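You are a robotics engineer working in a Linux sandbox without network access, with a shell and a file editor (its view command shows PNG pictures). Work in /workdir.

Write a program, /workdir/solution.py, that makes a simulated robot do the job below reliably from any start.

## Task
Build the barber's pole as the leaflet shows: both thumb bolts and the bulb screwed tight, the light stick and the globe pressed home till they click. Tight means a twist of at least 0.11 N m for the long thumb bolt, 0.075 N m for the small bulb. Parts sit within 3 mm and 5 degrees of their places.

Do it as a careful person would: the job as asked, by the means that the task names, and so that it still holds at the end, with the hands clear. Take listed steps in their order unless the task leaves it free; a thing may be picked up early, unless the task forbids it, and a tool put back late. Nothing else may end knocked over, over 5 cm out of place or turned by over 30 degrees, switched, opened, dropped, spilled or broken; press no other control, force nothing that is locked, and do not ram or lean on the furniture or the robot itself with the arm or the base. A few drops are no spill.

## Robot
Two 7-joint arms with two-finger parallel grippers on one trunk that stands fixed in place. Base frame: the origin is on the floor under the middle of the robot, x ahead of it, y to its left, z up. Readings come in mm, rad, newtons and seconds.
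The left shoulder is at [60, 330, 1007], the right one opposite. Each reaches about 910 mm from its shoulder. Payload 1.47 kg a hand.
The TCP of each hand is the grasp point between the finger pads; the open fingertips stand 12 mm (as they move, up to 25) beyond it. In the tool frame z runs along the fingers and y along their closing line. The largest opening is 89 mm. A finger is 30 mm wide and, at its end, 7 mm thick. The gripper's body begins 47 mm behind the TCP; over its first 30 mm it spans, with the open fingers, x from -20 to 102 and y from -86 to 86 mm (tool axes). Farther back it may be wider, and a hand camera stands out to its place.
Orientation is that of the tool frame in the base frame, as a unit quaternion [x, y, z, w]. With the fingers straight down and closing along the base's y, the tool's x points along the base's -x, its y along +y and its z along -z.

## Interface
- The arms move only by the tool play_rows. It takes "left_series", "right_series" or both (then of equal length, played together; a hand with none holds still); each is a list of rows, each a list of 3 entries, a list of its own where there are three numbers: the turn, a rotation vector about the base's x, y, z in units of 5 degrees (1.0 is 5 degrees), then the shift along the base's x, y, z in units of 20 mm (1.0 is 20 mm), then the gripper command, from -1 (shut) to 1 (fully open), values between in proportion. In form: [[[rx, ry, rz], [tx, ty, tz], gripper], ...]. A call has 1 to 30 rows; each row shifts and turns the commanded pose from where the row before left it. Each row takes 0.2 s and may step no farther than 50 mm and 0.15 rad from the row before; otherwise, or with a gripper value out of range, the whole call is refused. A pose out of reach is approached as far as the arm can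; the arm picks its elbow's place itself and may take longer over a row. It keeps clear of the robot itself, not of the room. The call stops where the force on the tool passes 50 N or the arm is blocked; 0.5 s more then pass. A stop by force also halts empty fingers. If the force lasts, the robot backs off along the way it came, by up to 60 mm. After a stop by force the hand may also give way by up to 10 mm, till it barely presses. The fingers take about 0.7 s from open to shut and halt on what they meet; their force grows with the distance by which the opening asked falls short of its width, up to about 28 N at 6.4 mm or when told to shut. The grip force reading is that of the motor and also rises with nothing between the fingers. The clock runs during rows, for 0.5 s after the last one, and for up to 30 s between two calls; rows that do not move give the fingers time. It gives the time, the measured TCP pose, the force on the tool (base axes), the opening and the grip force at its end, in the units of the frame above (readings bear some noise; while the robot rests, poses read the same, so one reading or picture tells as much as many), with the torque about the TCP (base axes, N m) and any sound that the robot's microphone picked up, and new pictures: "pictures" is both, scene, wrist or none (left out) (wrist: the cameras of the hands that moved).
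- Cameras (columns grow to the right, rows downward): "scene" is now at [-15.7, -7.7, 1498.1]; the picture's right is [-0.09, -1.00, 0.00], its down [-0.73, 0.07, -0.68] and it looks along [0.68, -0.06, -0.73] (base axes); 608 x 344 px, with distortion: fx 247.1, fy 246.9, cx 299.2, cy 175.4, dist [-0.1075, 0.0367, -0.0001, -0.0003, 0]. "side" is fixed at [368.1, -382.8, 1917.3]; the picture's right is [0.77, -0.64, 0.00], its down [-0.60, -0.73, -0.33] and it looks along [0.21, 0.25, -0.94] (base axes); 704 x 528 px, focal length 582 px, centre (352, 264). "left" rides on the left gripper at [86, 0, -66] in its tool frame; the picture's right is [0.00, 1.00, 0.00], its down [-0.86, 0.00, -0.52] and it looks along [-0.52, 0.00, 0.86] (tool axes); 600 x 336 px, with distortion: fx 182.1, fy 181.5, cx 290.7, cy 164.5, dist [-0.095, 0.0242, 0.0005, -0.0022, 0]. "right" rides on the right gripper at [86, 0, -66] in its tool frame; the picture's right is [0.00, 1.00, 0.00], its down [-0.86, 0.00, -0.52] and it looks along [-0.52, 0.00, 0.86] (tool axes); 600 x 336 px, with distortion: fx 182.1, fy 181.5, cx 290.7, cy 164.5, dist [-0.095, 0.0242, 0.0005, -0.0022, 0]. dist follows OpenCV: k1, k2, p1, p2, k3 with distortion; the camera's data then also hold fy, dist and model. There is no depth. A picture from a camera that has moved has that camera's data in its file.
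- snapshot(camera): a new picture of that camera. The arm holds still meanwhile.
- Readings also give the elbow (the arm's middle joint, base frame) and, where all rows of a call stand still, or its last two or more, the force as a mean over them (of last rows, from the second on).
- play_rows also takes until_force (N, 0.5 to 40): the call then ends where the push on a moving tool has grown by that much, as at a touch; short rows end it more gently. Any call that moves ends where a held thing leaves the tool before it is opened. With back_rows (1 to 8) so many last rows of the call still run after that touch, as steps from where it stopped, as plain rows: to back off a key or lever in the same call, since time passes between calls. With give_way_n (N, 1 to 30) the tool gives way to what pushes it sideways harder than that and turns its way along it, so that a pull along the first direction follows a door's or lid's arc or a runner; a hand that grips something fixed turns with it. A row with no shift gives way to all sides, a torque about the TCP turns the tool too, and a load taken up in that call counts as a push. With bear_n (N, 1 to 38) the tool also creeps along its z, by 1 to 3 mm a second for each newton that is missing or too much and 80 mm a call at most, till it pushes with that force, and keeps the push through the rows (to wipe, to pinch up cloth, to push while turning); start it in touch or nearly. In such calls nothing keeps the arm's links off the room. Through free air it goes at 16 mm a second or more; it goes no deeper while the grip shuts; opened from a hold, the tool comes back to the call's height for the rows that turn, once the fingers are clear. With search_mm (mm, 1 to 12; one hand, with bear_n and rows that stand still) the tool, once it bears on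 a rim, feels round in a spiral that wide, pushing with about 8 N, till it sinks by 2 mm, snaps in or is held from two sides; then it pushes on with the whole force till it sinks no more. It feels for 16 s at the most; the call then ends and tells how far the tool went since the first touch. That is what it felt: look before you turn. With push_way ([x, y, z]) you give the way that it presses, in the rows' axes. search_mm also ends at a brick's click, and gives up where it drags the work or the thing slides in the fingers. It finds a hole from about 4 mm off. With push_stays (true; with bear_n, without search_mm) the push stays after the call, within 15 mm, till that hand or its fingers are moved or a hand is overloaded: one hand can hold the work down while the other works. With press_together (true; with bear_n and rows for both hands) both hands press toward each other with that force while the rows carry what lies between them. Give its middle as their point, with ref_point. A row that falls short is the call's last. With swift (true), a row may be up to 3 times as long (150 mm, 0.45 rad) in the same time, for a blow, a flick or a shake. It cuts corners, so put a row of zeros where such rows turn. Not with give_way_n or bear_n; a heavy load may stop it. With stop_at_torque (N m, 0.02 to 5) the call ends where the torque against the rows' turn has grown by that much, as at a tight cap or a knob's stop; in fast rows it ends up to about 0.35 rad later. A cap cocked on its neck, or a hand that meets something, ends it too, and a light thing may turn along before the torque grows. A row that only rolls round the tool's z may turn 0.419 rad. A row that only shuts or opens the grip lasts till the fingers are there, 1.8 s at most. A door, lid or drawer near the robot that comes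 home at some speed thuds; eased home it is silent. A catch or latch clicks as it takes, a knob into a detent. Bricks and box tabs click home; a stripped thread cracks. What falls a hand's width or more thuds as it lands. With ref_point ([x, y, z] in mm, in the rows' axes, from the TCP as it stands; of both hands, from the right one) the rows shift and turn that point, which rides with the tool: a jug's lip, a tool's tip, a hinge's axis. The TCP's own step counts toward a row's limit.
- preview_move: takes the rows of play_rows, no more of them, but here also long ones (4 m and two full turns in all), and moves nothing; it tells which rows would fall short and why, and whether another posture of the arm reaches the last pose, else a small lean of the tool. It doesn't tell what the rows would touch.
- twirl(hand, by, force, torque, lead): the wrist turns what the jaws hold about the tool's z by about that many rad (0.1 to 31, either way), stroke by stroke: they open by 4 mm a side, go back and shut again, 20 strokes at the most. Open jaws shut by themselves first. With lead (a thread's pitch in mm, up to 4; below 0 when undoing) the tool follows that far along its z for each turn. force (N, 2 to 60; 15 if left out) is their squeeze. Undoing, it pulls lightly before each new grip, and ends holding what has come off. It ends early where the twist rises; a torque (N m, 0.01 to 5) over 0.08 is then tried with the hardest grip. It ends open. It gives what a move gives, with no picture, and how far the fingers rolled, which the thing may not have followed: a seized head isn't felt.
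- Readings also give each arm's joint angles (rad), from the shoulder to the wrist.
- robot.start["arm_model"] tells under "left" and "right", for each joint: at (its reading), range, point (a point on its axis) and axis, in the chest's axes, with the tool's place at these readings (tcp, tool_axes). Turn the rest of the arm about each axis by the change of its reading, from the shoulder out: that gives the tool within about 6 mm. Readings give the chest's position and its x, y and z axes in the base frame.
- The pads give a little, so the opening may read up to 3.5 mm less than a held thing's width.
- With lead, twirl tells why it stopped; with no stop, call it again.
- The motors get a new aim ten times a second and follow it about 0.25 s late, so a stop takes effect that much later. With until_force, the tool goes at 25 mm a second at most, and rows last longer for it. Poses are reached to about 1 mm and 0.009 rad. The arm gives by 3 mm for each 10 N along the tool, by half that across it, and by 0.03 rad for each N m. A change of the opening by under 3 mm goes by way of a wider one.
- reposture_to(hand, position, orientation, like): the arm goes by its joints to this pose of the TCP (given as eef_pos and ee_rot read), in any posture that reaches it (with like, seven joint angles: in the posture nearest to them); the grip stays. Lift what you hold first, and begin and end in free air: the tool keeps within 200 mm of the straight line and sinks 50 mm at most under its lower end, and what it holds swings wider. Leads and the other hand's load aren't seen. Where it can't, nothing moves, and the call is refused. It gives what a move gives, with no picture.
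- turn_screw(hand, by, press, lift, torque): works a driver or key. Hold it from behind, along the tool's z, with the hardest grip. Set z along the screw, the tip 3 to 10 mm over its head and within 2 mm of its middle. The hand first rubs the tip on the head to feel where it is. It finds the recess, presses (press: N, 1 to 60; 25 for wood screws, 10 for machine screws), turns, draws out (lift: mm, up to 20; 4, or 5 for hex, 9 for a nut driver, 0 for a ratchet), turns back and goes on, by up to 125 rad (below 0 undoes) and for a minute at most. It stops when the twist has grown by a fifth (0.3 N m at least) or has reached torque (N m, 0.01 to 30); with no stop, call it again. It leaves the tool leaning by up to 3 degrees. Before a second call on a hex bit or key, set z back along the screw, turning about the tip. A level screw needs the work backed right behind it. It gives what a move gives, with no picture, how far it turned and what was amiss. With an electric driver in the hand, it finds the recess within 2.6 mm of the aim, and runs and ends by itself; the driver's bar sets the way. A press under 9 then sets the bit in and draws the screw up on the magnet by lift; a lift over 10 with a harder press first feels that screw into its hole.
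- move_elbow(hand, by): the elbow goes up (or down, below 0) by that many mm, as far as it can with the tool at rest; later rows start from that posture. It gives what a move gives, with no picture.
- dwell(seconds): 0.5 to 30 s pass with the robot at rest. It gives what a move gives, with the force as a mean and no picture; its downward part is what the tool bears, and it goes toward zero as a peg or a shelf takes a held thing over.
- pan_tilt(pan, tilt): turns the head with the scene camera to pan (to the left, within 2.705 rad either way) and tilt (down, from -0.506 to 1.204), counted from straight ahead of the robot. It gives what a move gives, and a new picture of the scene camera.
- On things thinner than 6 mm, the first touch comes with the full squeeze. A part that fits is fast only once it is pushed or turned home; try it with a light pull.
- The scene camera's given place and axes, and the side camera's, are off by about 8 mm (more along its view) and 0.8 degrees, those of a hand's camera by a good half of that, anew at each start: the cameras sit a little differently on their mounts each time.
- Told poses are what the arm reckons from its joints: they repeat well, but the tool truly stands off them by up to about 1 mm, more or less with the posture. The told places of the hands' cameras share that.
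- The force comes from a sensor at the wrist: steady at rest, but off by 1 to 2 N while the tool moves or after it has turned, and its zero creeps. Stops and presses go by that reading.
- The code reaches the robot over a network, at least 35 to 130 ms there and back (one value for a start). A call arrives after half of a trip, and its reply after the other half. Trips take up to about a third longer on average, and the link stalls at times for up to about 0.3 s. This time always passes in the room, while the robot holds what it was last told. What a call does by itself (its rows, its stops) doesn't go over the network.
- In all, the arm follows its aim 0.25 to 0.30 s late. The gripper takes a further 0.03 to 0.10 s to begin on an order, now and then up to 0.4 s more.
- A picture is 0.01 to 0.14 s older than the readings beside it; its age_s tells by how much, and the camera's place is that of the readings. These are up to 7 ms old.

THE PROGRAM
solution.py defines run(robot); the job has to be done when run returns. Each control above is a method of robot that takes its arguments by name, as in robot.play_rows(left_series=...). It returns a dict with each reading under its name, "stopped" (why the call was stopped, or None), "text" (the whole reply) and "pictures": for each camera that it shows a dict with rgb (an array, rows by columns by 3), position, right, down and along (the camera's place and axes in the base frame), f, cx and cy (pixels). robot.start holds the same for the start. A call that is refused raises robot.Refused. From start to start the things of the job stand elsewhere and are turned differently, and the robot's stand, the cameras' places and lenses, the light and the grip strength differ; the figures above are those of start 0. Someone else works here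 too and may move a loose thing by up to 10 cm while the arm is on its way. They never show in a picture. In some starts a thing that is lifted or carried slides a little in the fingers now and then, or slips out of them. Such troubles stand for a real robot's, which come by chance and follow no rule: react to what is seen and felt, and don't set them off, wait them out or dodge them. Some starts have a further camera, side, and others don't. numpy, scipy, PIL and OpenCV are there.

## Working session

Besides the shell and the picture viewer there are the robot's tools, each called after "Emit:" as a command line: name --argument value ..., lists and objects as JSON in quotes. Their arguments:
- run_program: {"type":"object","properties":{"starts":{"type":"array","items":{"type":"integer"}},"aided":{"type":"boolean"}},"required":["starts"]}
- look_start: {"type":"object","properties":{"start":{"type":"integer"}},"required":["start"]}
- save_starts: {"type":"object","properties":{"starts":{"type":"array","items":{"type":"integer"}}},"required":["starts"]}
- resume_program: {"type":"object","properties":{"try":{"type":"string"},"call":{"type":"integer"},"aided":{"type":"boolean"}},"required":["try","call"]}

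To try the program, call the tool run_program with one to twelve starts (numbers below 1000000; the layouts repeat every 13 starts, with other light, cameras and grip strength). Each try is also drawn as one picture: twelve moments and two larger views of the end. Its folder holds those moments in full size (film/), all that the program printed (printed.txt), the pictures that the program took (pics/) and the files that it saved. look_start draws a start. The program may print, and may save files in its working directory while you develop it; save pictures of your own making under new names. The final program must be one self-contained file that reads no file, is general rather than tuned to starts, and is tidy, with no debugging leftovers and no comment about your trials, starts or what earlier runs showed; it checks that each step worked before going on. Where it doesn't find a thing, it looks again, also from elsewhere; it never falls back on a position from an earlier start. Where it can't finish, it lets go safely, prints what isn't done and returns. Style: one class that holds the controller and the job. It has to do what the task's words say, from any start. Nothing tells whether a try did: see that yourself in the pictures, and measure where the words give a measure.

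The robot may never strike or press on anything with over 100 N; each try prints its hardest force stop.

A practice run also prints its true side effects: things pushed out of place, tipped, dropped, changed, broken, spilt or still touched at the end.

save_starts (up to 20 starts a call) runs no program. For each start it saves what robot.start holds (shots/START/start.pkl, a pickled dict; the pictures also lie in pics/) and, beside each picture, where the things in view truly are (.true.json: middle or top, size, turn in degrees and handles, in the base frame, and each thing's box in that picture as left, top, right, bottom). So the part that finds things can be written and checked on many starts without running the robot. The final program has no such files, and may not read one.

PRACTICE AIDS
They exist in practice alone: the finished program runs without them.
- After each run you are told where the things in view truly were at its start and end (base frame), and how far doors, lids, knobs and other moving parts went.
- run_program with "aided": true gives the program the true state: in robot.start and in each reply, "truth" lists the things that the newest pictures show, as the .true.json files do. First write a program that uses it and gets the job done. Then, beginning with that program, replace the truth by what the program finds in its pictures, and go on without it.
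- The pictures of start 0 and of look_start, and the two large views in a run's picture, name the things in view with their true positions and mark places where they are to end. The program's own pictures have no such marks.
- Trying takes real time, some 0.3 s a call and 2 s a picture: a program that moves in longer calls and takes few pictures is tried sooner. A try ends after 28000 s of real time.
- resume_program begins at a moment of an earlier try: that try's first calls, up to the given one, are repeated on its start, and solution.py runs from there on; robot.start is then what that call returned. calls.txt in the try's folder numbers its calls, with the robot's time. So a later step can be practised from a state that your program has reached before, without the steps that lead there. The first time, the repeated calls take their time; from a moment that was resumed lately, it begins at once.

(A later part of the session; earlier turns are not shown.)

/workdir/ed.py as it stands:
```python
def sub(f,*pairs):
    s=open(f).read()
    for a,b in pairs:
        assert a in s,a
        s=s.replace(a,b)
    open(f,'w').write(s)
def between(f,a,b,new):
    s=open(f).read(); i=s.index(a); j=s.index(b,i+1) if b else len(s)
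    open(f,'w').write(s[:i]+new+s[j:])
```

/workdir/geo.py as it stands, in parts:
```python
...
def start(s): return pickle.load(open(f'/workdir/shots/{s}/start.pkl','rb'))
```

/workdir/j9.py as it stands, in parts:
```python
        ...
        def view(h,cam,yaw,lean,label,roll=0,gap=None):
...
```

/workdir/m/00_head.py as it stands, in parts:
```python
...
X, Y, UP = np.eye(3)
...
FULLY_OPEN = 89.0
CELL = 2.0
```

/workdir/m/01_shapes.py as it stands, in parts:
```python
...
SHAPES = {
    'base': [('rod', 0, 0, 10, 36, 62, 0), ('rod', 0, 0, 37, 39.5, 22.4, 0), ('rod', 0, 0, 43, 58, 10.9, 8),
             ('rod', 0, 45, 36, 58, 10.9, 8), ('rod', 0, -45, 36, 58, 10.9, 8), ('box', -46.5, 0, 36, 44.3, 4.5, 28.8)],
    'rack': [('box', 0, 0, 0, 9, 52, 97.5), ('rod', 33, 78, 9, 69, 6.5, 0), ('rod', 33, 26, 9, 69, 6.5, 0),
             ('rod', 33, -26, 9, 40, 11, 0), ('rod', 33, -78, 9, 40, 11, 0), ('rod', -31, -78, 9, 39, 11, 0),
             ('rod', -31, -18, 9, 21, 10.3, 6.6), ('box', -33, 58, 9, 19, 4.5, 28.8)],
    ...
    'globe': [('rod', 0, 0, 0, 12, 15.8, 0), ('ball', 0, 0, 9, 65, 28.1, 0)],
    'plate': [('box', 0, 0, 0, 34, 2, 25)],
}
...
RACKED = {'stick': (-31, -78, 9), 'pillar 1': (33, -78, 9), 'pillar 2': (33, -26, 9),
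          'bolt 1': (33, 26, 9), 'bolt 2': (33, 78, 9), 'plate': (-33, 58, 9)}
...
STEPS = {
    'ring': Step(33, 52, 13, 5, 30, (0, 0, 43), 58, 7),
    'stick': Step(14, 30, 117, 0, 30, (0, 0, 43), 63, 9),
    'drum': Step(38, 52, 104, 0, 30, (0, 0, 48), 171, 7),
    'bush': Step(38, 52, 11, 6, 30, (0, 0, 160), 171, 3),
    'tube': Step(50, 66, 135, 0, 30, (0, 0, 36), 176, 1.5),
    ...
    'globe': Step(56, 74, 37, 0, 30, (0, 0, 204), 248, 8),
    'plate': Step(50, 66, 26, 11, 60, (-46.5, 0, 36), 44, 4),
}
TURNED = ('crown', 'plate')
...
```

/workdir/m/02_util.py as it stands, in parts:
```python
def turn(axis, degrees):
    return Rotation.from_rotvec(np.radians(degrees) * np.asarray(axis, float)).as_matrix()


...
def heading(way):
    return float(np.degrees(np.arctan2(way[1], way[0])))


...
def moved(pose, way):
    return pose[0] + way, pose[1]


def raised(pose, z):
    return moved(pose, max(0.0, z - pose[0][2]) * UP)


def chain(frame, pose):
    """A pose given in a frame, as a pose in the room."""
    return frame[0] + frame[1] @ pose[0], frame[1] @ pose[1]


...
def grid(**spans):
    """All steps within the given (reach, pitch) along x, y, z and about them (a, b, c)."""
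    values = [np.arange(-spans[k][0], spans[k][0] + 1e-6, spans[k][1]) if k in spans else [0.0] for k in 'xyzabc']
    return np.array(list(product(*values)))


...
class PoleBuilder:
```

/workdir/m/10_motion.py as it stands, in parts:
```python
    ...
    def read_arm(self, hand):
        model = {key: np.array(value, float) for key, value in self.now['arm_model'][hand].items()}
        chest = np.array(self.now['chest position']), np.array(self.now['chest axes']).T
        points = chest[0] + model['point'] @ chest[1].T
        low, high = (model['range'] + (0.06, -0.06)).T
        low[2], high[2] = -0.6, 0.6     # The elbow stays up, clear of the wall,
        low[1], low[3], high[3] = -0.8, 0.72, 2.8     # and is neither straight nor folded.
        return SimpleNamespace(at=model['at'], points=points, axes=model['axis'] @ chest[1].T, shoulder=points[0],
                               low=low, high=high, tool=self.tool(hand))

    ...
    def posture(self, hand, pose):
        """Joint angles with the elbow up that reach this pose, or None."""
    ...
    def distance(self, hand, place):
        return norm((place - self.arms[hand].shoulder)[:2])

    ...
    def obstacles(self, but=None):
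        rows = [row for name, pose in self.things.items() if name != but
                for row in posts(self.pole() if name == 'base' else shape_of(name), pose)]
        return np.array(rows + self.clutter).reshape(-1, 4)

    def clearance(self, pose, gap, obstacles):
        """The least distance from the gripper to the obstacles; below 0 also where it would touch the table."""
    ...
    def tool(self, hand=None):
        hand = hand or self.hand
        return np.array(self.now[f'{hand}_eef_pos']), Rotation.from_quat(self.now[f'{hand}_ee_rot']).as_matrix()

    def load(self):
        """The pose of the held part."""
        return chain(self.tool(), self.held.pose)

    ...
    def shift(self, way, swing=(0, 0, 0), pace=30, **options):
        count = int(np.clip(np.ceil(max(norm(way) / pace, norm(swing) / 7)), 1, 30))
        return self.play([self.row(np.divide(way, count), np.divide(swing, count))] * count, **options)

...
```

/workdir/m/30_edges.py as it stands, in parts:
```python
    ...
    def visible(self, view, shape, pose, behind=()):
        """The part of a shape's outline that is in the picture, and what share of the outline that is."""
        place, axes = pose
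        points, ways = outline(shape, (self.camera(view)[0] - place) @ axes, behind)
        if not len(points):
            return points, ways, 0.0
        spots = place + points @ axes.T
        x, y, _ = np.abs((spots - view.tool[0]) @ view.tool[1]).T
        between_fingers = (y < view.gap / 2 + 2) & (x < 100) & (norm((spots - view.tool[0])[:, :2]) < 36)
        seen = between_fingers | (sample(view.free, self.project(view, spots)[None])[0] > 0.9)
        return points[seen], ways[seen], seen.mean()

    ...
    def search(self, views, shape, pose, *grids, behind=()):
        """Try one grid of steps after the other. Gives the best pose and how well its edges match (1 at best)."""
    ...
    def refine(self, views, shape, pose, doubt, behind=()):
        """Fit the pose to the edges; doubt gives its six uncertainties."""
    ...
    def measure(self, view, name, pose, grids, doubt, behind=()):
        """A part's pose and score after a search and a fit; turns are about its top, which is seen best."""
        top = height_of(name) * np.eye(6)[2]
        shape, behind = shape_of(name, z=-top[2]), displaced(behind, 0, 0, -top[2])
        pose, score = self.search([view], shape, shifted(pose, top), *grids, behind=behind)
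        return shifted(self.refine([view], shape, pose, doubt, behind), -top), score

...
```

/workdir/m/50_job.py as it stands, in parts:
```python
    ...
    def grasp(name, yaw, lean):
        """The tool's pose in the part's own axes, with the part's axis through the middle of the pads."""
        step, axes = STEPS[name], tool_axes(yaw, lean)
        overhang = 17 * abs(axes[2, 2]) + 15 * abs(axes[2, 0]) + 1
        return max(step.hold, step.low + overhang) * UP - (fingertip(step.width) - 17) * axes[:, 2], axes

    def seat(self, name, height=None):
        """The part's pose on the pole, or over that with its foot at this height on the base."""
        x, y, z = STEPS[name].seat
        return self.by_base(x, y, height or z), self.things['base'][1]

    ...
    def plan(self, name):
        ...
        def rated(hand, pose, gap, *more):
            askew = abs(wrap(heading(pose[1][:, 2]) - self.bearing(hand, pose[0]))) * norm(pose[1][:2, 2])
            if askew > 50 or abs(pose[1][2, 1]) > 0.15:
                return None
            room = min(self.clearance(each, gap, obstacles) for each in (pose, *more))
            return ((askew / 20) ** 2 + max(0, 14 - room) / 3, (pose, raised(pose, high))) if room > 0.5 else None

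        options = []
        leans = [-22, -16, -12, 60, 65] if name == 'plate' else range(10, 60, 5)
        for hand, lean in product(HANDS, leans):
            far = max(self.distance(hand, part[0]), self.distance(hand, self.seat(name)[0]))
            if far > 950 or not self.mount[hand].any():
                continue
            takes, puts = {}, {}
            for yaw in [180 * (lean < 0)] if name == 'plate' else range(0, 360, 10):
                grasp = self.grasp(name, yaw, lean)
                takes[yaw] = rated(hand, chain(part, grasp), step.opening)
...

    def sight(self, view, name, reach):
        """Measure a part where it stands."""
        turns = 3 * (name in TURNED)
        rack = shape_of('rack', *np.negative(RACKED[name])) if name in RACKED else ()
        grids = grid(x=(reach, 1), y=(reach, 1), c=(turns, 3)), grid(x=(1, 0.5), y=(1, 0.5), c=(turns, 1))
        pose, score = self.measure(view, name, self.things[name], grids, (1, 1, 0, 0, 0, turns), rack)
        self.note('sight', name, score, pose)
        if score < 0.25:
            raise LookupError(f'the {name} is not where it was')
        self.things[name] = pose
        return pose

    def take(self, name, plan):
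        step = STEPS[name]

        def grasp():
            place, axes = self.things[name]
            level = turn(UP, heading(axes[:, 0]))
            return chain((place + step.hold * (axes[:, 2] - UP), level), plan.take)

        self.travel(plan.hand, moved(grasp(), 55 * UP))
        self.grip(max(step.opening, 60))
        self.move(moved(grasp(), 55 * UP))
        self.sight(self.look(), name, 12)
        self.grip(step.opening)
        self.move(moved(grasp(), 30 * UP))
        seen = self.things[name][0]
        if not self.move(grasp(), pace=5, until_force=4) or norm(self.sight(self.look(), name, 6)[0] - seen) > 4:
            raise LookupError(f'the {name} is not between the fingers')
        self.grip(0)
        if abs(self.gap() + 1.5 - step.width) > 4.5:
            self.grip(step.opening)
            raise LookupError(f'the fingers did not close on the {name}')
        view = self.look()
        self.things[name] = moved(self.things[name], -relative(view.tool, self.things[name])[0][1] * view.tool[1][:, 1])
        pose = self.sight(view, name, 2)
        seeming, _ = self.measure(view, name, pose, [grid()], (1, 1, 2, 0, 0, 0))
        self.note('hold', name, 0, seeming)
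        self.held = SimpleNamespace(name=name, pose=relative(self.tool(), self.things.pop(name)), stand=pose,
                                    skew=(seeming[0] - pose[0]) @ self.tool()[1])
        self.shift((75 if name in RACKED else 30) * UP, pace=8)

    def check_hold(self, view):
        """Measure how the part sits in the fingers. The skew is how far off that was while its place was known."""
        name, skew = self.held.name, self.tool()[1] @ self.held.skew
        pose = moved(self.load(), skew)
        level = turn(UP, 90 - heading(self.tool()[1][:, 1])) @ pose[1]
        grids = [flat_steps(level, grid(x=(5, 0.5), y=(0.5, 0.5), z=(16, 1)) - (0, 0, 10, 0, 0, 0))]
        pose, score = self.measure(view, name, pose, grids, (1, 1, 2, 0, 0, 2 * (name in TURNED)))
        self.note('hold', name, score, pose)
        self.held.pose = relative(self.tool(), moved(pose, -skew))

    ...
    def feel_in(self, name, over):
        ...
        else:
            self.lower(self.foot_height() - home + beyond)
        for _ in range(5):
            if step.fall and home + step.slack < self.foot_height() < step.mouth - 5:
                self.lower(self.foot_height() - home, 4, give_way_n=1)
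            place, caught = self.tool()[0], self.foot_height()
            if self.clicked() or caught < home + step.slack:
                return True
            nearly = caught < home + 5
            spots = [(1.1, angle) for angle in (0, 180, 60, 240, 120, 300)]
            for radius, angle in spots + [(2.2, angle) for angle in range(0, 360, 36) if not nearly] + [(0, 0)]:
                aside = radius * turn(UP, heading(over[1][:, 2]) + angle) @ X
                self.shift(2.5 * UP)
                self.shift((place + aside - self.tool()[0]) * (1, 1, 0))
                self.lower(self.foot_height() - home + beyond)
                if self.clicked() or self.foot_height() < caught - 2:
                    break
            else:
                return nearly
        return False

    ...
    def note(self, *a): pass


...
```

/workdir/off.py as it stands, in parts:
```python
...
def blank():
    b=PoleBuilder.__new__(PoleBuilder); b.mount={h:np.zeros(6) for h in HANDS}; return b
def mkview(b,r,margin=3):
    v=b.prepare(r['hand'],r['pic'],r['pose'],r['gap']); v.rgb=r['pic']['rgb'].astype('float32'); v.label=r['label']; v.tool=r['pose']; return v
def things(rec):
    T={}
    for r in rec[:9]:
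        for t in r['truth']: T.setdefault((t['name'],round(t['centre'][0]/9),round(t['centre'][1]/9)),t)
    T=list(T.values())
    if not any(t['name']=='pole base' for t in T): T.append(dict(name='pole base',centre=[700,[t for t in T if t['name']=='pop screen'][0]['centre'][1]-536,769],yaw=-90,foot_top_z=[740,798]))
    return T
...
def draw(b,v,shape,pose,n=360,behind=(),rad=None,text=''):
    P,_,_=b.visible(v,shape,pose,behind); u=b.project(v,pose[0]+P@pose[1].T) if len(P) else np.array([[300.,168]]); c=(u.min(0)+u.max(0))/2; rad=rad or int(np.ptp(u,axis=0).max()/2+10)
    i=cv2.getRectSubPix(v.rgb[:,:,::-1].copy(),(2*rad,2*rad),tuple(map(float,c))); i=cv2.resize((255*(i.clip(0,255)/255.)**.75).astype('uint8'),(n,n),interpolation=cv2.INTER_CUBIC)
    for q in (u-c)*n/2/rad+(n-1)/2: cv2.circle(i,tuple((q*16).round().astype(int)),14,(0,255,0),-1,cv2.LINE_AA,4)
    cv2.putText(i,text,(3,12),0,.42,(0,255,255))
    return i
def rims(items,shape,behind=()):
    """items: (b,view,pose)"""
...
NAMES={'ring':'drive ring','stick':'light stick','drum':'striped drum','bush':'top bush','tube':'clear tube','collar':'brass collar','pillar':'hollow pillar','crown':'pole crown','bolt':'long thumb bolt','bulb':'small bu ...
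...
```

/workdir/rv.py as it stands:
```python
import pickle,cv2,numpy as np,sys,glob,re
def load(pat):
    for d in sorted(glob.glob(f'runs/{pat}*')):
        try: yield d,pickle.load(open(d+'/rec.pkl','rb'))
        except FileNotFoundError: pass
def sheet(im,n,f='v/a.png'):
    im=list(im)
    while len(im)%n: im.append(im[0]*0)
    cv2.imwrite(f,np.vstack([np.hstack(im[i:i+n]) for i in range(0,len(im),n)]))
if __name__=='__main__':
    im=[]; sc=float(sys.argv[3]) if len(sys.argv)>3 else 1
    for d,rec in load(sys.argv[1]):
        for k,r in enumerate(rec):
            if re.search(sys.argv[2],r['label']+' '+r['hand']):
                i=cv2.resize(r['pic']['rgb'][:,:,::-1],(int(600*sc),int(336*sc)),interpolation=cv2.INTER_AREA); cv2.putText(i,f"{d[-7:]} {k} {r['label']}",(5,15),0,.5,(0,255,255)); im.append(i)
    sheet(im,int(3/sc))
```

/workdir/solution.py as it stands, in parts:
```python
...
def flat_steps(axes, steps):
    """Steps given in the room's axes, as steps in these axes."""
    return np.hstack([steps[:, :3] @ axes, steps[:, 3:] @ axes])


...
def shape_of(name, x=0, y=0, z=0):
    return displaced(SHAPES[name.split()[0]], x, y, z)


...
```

View /workdir/v/a.png

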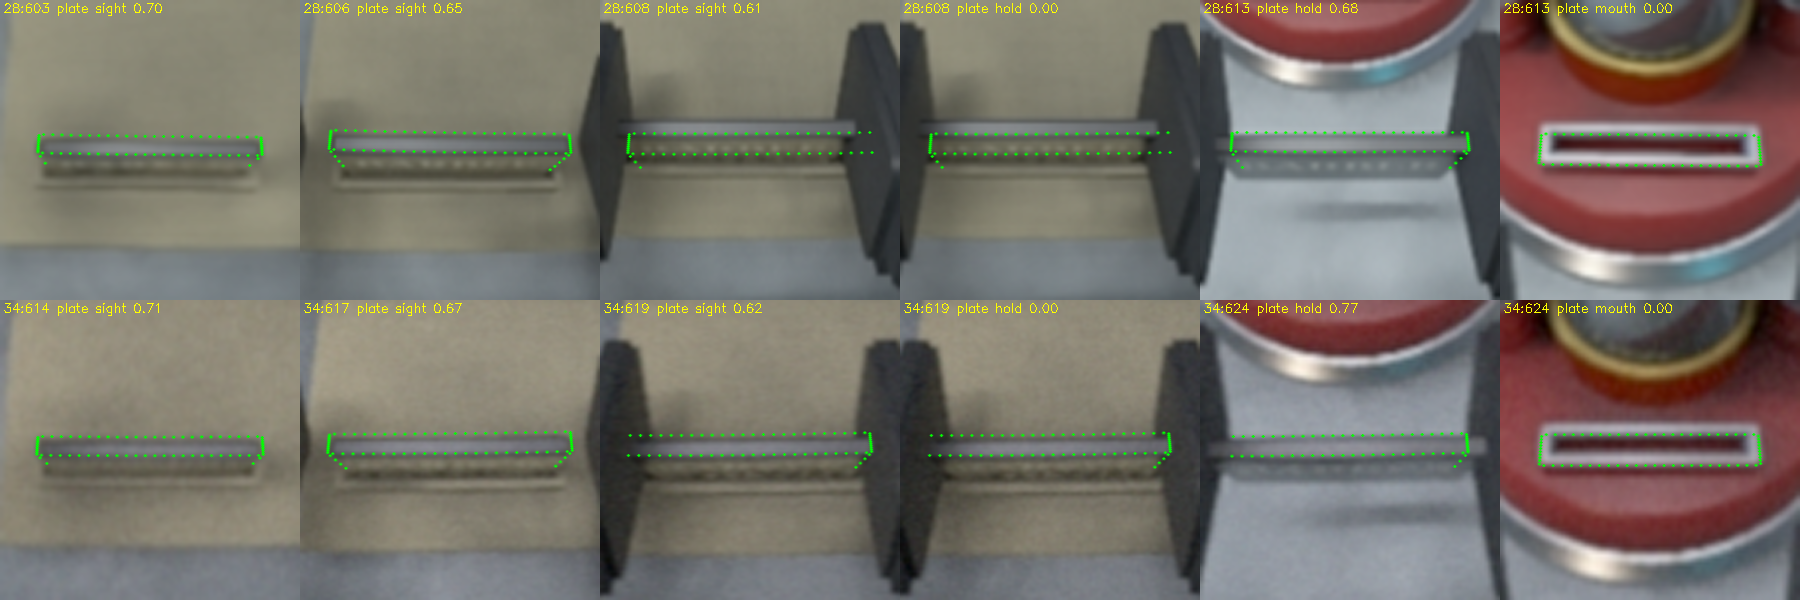

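```bash
cd /workdir && cat > e1.py <<'EOF'
from ed import *
sub('m/01_shapes.py',("('rod', 0, -45, 36, 58, 10.9, 8), ('box', -46.5, 0, 36, 44.3, 4.5, 28.8)]","('rod', 0, -45, 36, 58, 10.9, 8),\n             ('box', -46, 0, 36, 44, 5.4, 28.8), ('box', -46, 0, 36, 44, 2.2, 25.6)]"),("34, 2, 25)","34, 1.5, 25)"),("(-46.5, 0, 36)","(-46, 0, 36)"))
sub('m/30_edges.py',("view.gap / 2 + 2) & (x < 100)","view.gap / 2 + 4)"),("x, y, _ = np.abs((spots - view.tool[0]) @ view.tool[1]).T\n","y = np.abs((spots - view.tool[0]) @ view.tool[1][:, 1])\n"))
sub('m/50_job.py',("self.sight(view, name, 2)","self.sight(view, name, 3)"))
EOF
python e1.py; python t8.py 021 'plate' | cut -c1-120; cat > t9.py <<'EOF'
from off import *
im=[];IT=[]
for d,rec in load('021'):
  for r in rec:
    for tag,name,score,pose,shape,behind in r['notes']:
        b=blank(); b.mount[r['hand']]=r['mount']
        if tag=='pole' and re.search('plate|ring|stick|pillar',r['label']) and r['gap']<80:
            v=mkview(b,r); pose=b.refine([v],SHAPES['base']+shape[6:],pose,np.array([1,1,0,0,0,1]),behind); IT.append((b,v,pose))
            if 'plate' in r['label']: im.append(draw(b,v,SHAPES['base'][5:],pose,300))
        if tag=='hold' and name=='plate':
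            v=mkview(b,r); t=[t for t in r['truth'] if t['name']==NAMES[name]][0]
            p=(np.array(t['centre'])-17*UP,turn(UP,heading(pose[1][:,0])))
            S=[b.measure(v,name,moved(p,-z*UP),[grid(x=(4,.5),y=(3,.5))],(1,1,0,0,0,1)) for z in range(-4,22,2)]
            print(np.array([s[1] for s in S])); im.append(draw(b,v,SHAPES[name],S[2][0],300))
rims(IT,SHAPES['base'][5:])
sheet(im,6)
EOF
python t9.py | cut -c1-120
```

```text
plate 2 shut [ 0.3 -2.7  0. ] [0.4 0.9 0. ] aim [-0.3 -1.7  4. ] [0.3 0.  0.8] sc 0.47 0.50 skew 0.6
     28:613 plate err [-0.  -1.6  3.1] slid [ 0.6 -0.8 -0.5] sc 0.53 tilt 1 [ 0.3 -0.1]
     34:624 plate err [-0.6 -1.7  4.8] slid [0.2 0.7 0.5] sc 0.50 tilt 1 [-0.5  0.3]
left y in hand nan nan
right y in hand -1.27 0.45
[0.51 0.48 0.46 0.47 0.48 0.49 0.48 0.52 0.52 0.5  0.51 0.52 0.53]
[0.48 0.49 0.52 0.55 0.52 0.48 0.52 0.54 0.53 0.48 0.49 0.5  0.49]
[0.5  0.47 0.5  0.48 0.48 0.49 0.48 0.48 0.52 0.53 0.53 0.56 0.56]
[0.47 0.45 0.48 0.55 0.52 0.47 0.48 0.5  0.52 0.54 0.56 0.6  0.56]
   ('box', -46, 0, 36, 44, 5.4, 28.8) 0 n 638 dr,dz [-0.56 -1.24] dr -1.13 w 0.99 mad 1.11
   ('box', -46, 0, 36, 44, 5.4, 28.8) 1 n 289 dr,dz [0.55 0.01] dr 0.55 w 0.94 mad 0.23
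   ('box', -46, 0, 36, 44, 5.4, 28.8) 2 n 488 dr,dz [0.04 0.92] dr 0.12 w 0.96 mad 0.39
   ('box', -46, 0, 36, 44, 5.4, 28.8) 3 n 282 dr,dz [ 0.43 -0.33] dr 0.38 w 0.92 mad 0.16
   ('box', -46, 0, 36, 44, 2.2, 25.6) 0 n 578 dr,dz [1.39 0.22] dr 1.39 w 0.94 mad 0.33
   ('box', -46, 0, 36, 44, 2.2, 25.6) 1 n 293 dr,dz [0.1  1.28] dr 0.25 w 0.93 mad 0.16
   ('box', -46, 0, 36, 44, 2.2, 25.6) 2 n 522 dr,dz [-0.11  1.45] dr 0.07 w 0.96 mad 0.20
   ('box', -46, 0, 36, 44, 2.2, 25.6) 3 n 300 dr,dz [-0.01  1.  ] dr 0.11 w 0.98 mad 0.30
numpy/_core/fromnumeric.py:3860: RuntimeWarning: Mean of empty slice.
  return _methods._mean(a, axis=axis, dtype=dtype,
numpy/_core/_methods.py:144: RuntimeWarning: invalid value encountered in scalar divide
  ret = ret.dtype.type(ret / rcount)
numpy/_core/_methods.py:222: RuntimeWarning: Degrees of freedom <= 0 for slice
  ret = _var(a, axis=axis, dtype=dtype, out=out, ddof=ddof,
numpy/_core/_methods.py:180: RuntimeWarning: invalid value encountered in divide
  arrmean = um.true_divide(arrmean, div, out=arrmean,
numpy/_core/_methods.py:214: RuntimeWarning: invalid value encountered in scalar divide
  ret = ret.dtype.type(ret / rcount)
```

View /workdir/v/a.png

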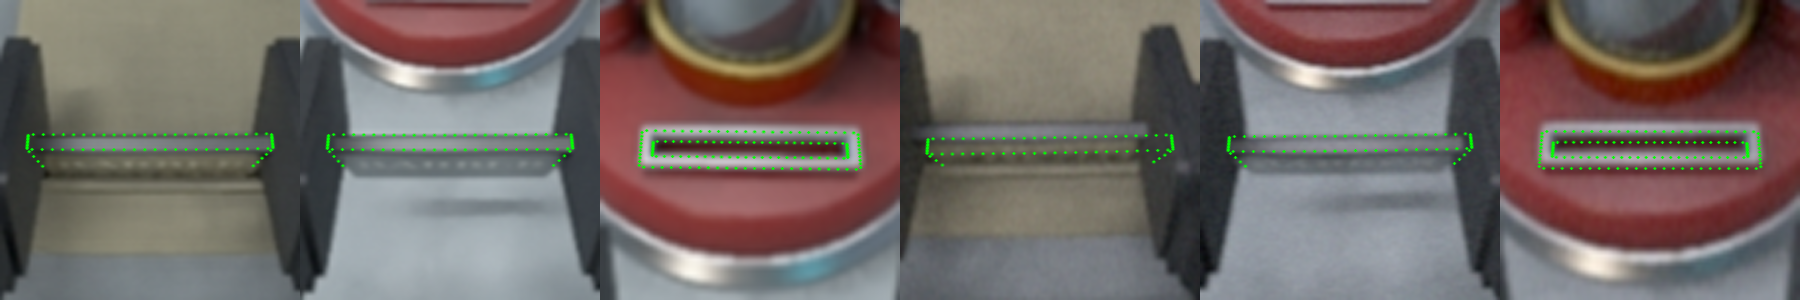

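```bash
cd /workdir && python - <<'EOF'
from off import *
import json
st=pickle.load(open('shots/4/start.pkl','rb'))
b=PoleBuilder(SimpleNamespace(start=st)); a=b.arms['right']; a.high[3]=3.1; a.low[1]=-1.9
print(st['arm_model']['right']['range'][3])
b.things['base']=(np.array([537,-453,740.]),turn(UP,-45)); b.fitted={n:STEPS[n].seat for n in STEPS if n!='plate'}
part=(np.array([289,-469,749.]),turn(UP,-41))
for lean in (-4,-6,-8,-10,-12,-16):
    g=b.grasp('plate',180,lean)
    print(lean,[None if (j:=b.posture('right',raised(chain(part,g),z))) is None else j[1:4] for z in(0,850,950,1060)],'%.1f'%b.clearance(chain(b.seat('plate'),g),54,b.obstacles()))
EOF
```

```text
[-0.05236, 3.15905]
-4 [array([-0.32,  0.  ,  3.02]), array([-0.6 ,  0.  ,  2.96]), array([-0.79,  0.  ,  2.75]), array([-0.8 ,  0.  ,  2.44])] -15.2
-6 [array([-0.34,  0.  ,  3.05]), array([-0.64,  0.  ,  2.99]), array([-0.83,  0.  ,  2.78]), array([-0.83,  0.  ,  2.47])] -9.8
-8 [array([-0.36,  0.  ,  3.07]), array([-0.67,  0.  ,  3.02]), array([-0.87,  0.  ,  2.81]), array([-0.86,  0.  ,  2.49])] -4.4
-10 [array([-0.37, -0.01,  3.1 ]), array([-0.7 ,  0.  ,  3.05]), array([-0.91,  0.  ,  2.84]), array([-0.9 ,  0.  ,  2.52])] 0.9
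-12 [array([-0.39, -0.38,  3.1 ]), array([-0.74,  0.  ,  3.08]), array([-0.94,  0.  ,  2.87]), array([-0.93,  0.  ,  2.55])] 5.8
-16 [array([-0.4 , -0.58,  3.1 ]), array([-0.84, -0.5 ,  3.1 ]), array([-1.02,  0.  ,  2.92]), array([-1. ,  0. ,  2.6])] 6.7
```

```bash
cd /workdir && cat > e1.py <<'EOF'
from ed import *
sub('m/01_shapes.py',("('box', -46, 0, 36, 44, 5.4, 28.8), ('box', -46, 0, 36, 44, 2.2, 25.6)]","('box', -45.4, 0, 36, 44, 6, 29.2), ('box', -45.4, 0, 36, 44, 2.8, 25.8)]"),("(-46, 0, 36)","(-45.4, 0, 36)"))
between('m/10_motion.py',"        low, high = (model","        return SimpleNamespace(at","        low, high = (model['range'] + (0.03, -0.03)).T.clip(*SAFE_JOINTS)\n")
sub('m/00_head.py',("CELL = 2.0\n","CELL = 2.0\n\n# Least and greatest joint angles: the elbow stays up, clear of the furniture, and the wrist doesn't flip.\nSAFE_JOINTS = (-3, -1, -0.6, 0.72, -1.9, -3, -3), (3, 3, 0.6, 3.2, 1.9, 3, 3)\n"))
f='m/50_job.py'
sub(f,("""            return ((askew / 20) ** 2 + max(0, 14 - room) / 3, (pose, raised(pose, high))) if room > 0.5 else None""",
"""            cramp = max(0, 270 - self.distance(hand, pose[0] - 270 * pose[1][:, 2]))
            cost = (askew / 20) ** 2 + max(0, 14 - room) / 3 + cramp / 10
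            return (cost, (pose, raised(pose, high))) if room > 0.5 else None"""),("[-22, -16, -12, 60, 65]","[-22, -16, -11, 60, 65]"))
between(f,"    def sight(self","    def take(",'''    def sight(self, view, name, reach, across=None):
        """Measure a part where it stands, within reach of where it is thought to be."""
        turns, across = 3 * (name in TURNED), reach if across is None else across
        rack = shape_of('rack', *np.negative(RACKED[name])) if name in RACKED else ()
        grids = (grid(x=(reach, 1), y=(across, 1), c=(turns, 3)), grid(x=(0.5, 0.5), y=(min(across, 0.5), 0.5), c=(turns, 1)))
        pose, score = self.measure(view, name, self.things[name], grids, (1, min(across, 1), 0, 0, 0, turns), rack)
        self.note('sight', name, score, pose)
        if score < 0.25:
            raise LookupError(f'the {name} is not where it was')
        self.things[name] = pose
        return pose

''')
sub(f,("""        pose = self.sight(view, name, 3)
        seeming, _ = self.measure(view, name, pose, [grid()], (1, 1, 2, 0, 0, 0))
""","""        pose = self.sight(view, name, 1, 0) if name == 'plate' else self.sight(view, name, 2)
        seeming, _ = self.measure(view, name, pose, [grid()], self.freedom(name) * (1, 1, 2, 0, 0, 0))
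"""),
("""        self.shift((75 if name in RACKED else 30) * UP, pace=8)
""","""        off_middle = np.clip(self.held.pose[0][1], -1.5, 1.5) / 2
        self.mount[self.hand][0] -= off_middle
        self.held.pose = moved(self.held.pose, -off_middle * Y)
        self.shift((75 if name in RACKED else 30) * UP, pace=8)

    @staticmethod
    def freedom(name):
        \"\"\"The steps of a held part that the camera can tell; it sees the plate only edge on.\"\"\"
        return np.array([1, name != 'plate', name != 'plate', 0, 0, name in TURNED])
"""),
("""        grids = [flat_steps(level, grid(x=(5, 0.5), y=(0.5, 0.5), z=(16, 1)) - (0, 0, 10, 0, 0, 0))]
        pose, score = self.measure(view, name, pose, grids, (1, 1, 2, 0, 0, 2 * (name in TURNED)))
""","""        steps = (grid(x=(5, 0.5), y=(0.5, 0.5), z=(16, 1)) - (0, 0, 10, 0, 0, 0)) * self.freedom(name)
        pose, score = self.measure(view, name, pose, [flat_steps(level, steps)], self.freedom(name) * (1, 1, 2, 0, 0, 2))
"""),
("""            nearly = caught < home + 5
""","""            nearly, walls = caught < home + 5, []
"""),
("""                self.shift((place + aside - self.tool()[0]) * (1, 1, 0))
""","""                self.shift((place + aside - self.tool()[0]) * (1, 1, 0))
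                walls.append(-aside @ self.now[f'{self.hand}_force'])
"""),("                return nearly\n","                self.note('walls', name, np.mean(walls), self.load())\n                return nearly or (np.mean(walls) > 2 and not step.fall)\n"))
between('t8.py',"                try: p=","                s0=",'''                try: p=b.sight(v,name,1,0) if name=='plate' else b.sight(v,name,2)
                except LookupError: p=b.nt[3]
                q,_=b.measure(v,name,p,[grid()],b.freedom(name)*(1,1,2,0,0,0))
''')
EOF
python e1.py; python t8.py 021 'plate|drum' | cut -c1-120;  python t5.py 17;  cat m/*.py dev.py > solution.py
```

```text
drum 5 shut [-0.   0.1 -0. ] [0.4 0.8 0. ] aim [ 0.1 -0.1  0.1] [0.2 0.6 0.1] sc 0.58 0.59 skew 2.2
plate 2 shut [ 0.4 -0.4  0. ] [0.4 0.4 0. ] aim [ 0.4 -0.4 -0. ] [0.3 0.4 0.5] sc 0.37 0.31 skew 0.0
left y in hand 0.14 0.30
right y in hand -0.00 0.00
17 |rin r30 5,20 c14,8 |sti r10 -72,-1 c14,78 |dru r30 2,-1 c81,15 |bus r10 -2,-1 c9,6 |tub r30 -3,-1 c99,9 |col r55 -1,-1 c80,5 |pil r15 -5,55 c15,5 |pil r10 57,64 c18,6 |cro r30 -39,30 c80,22 |bol r15 28,25 c15,7 |bol r15 19,4 c83,8 |bul r30 2,-1 c99,15 |glo r30 -3,9 c41,15 |pla r-11 -10,-34 c10,3 6s
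```

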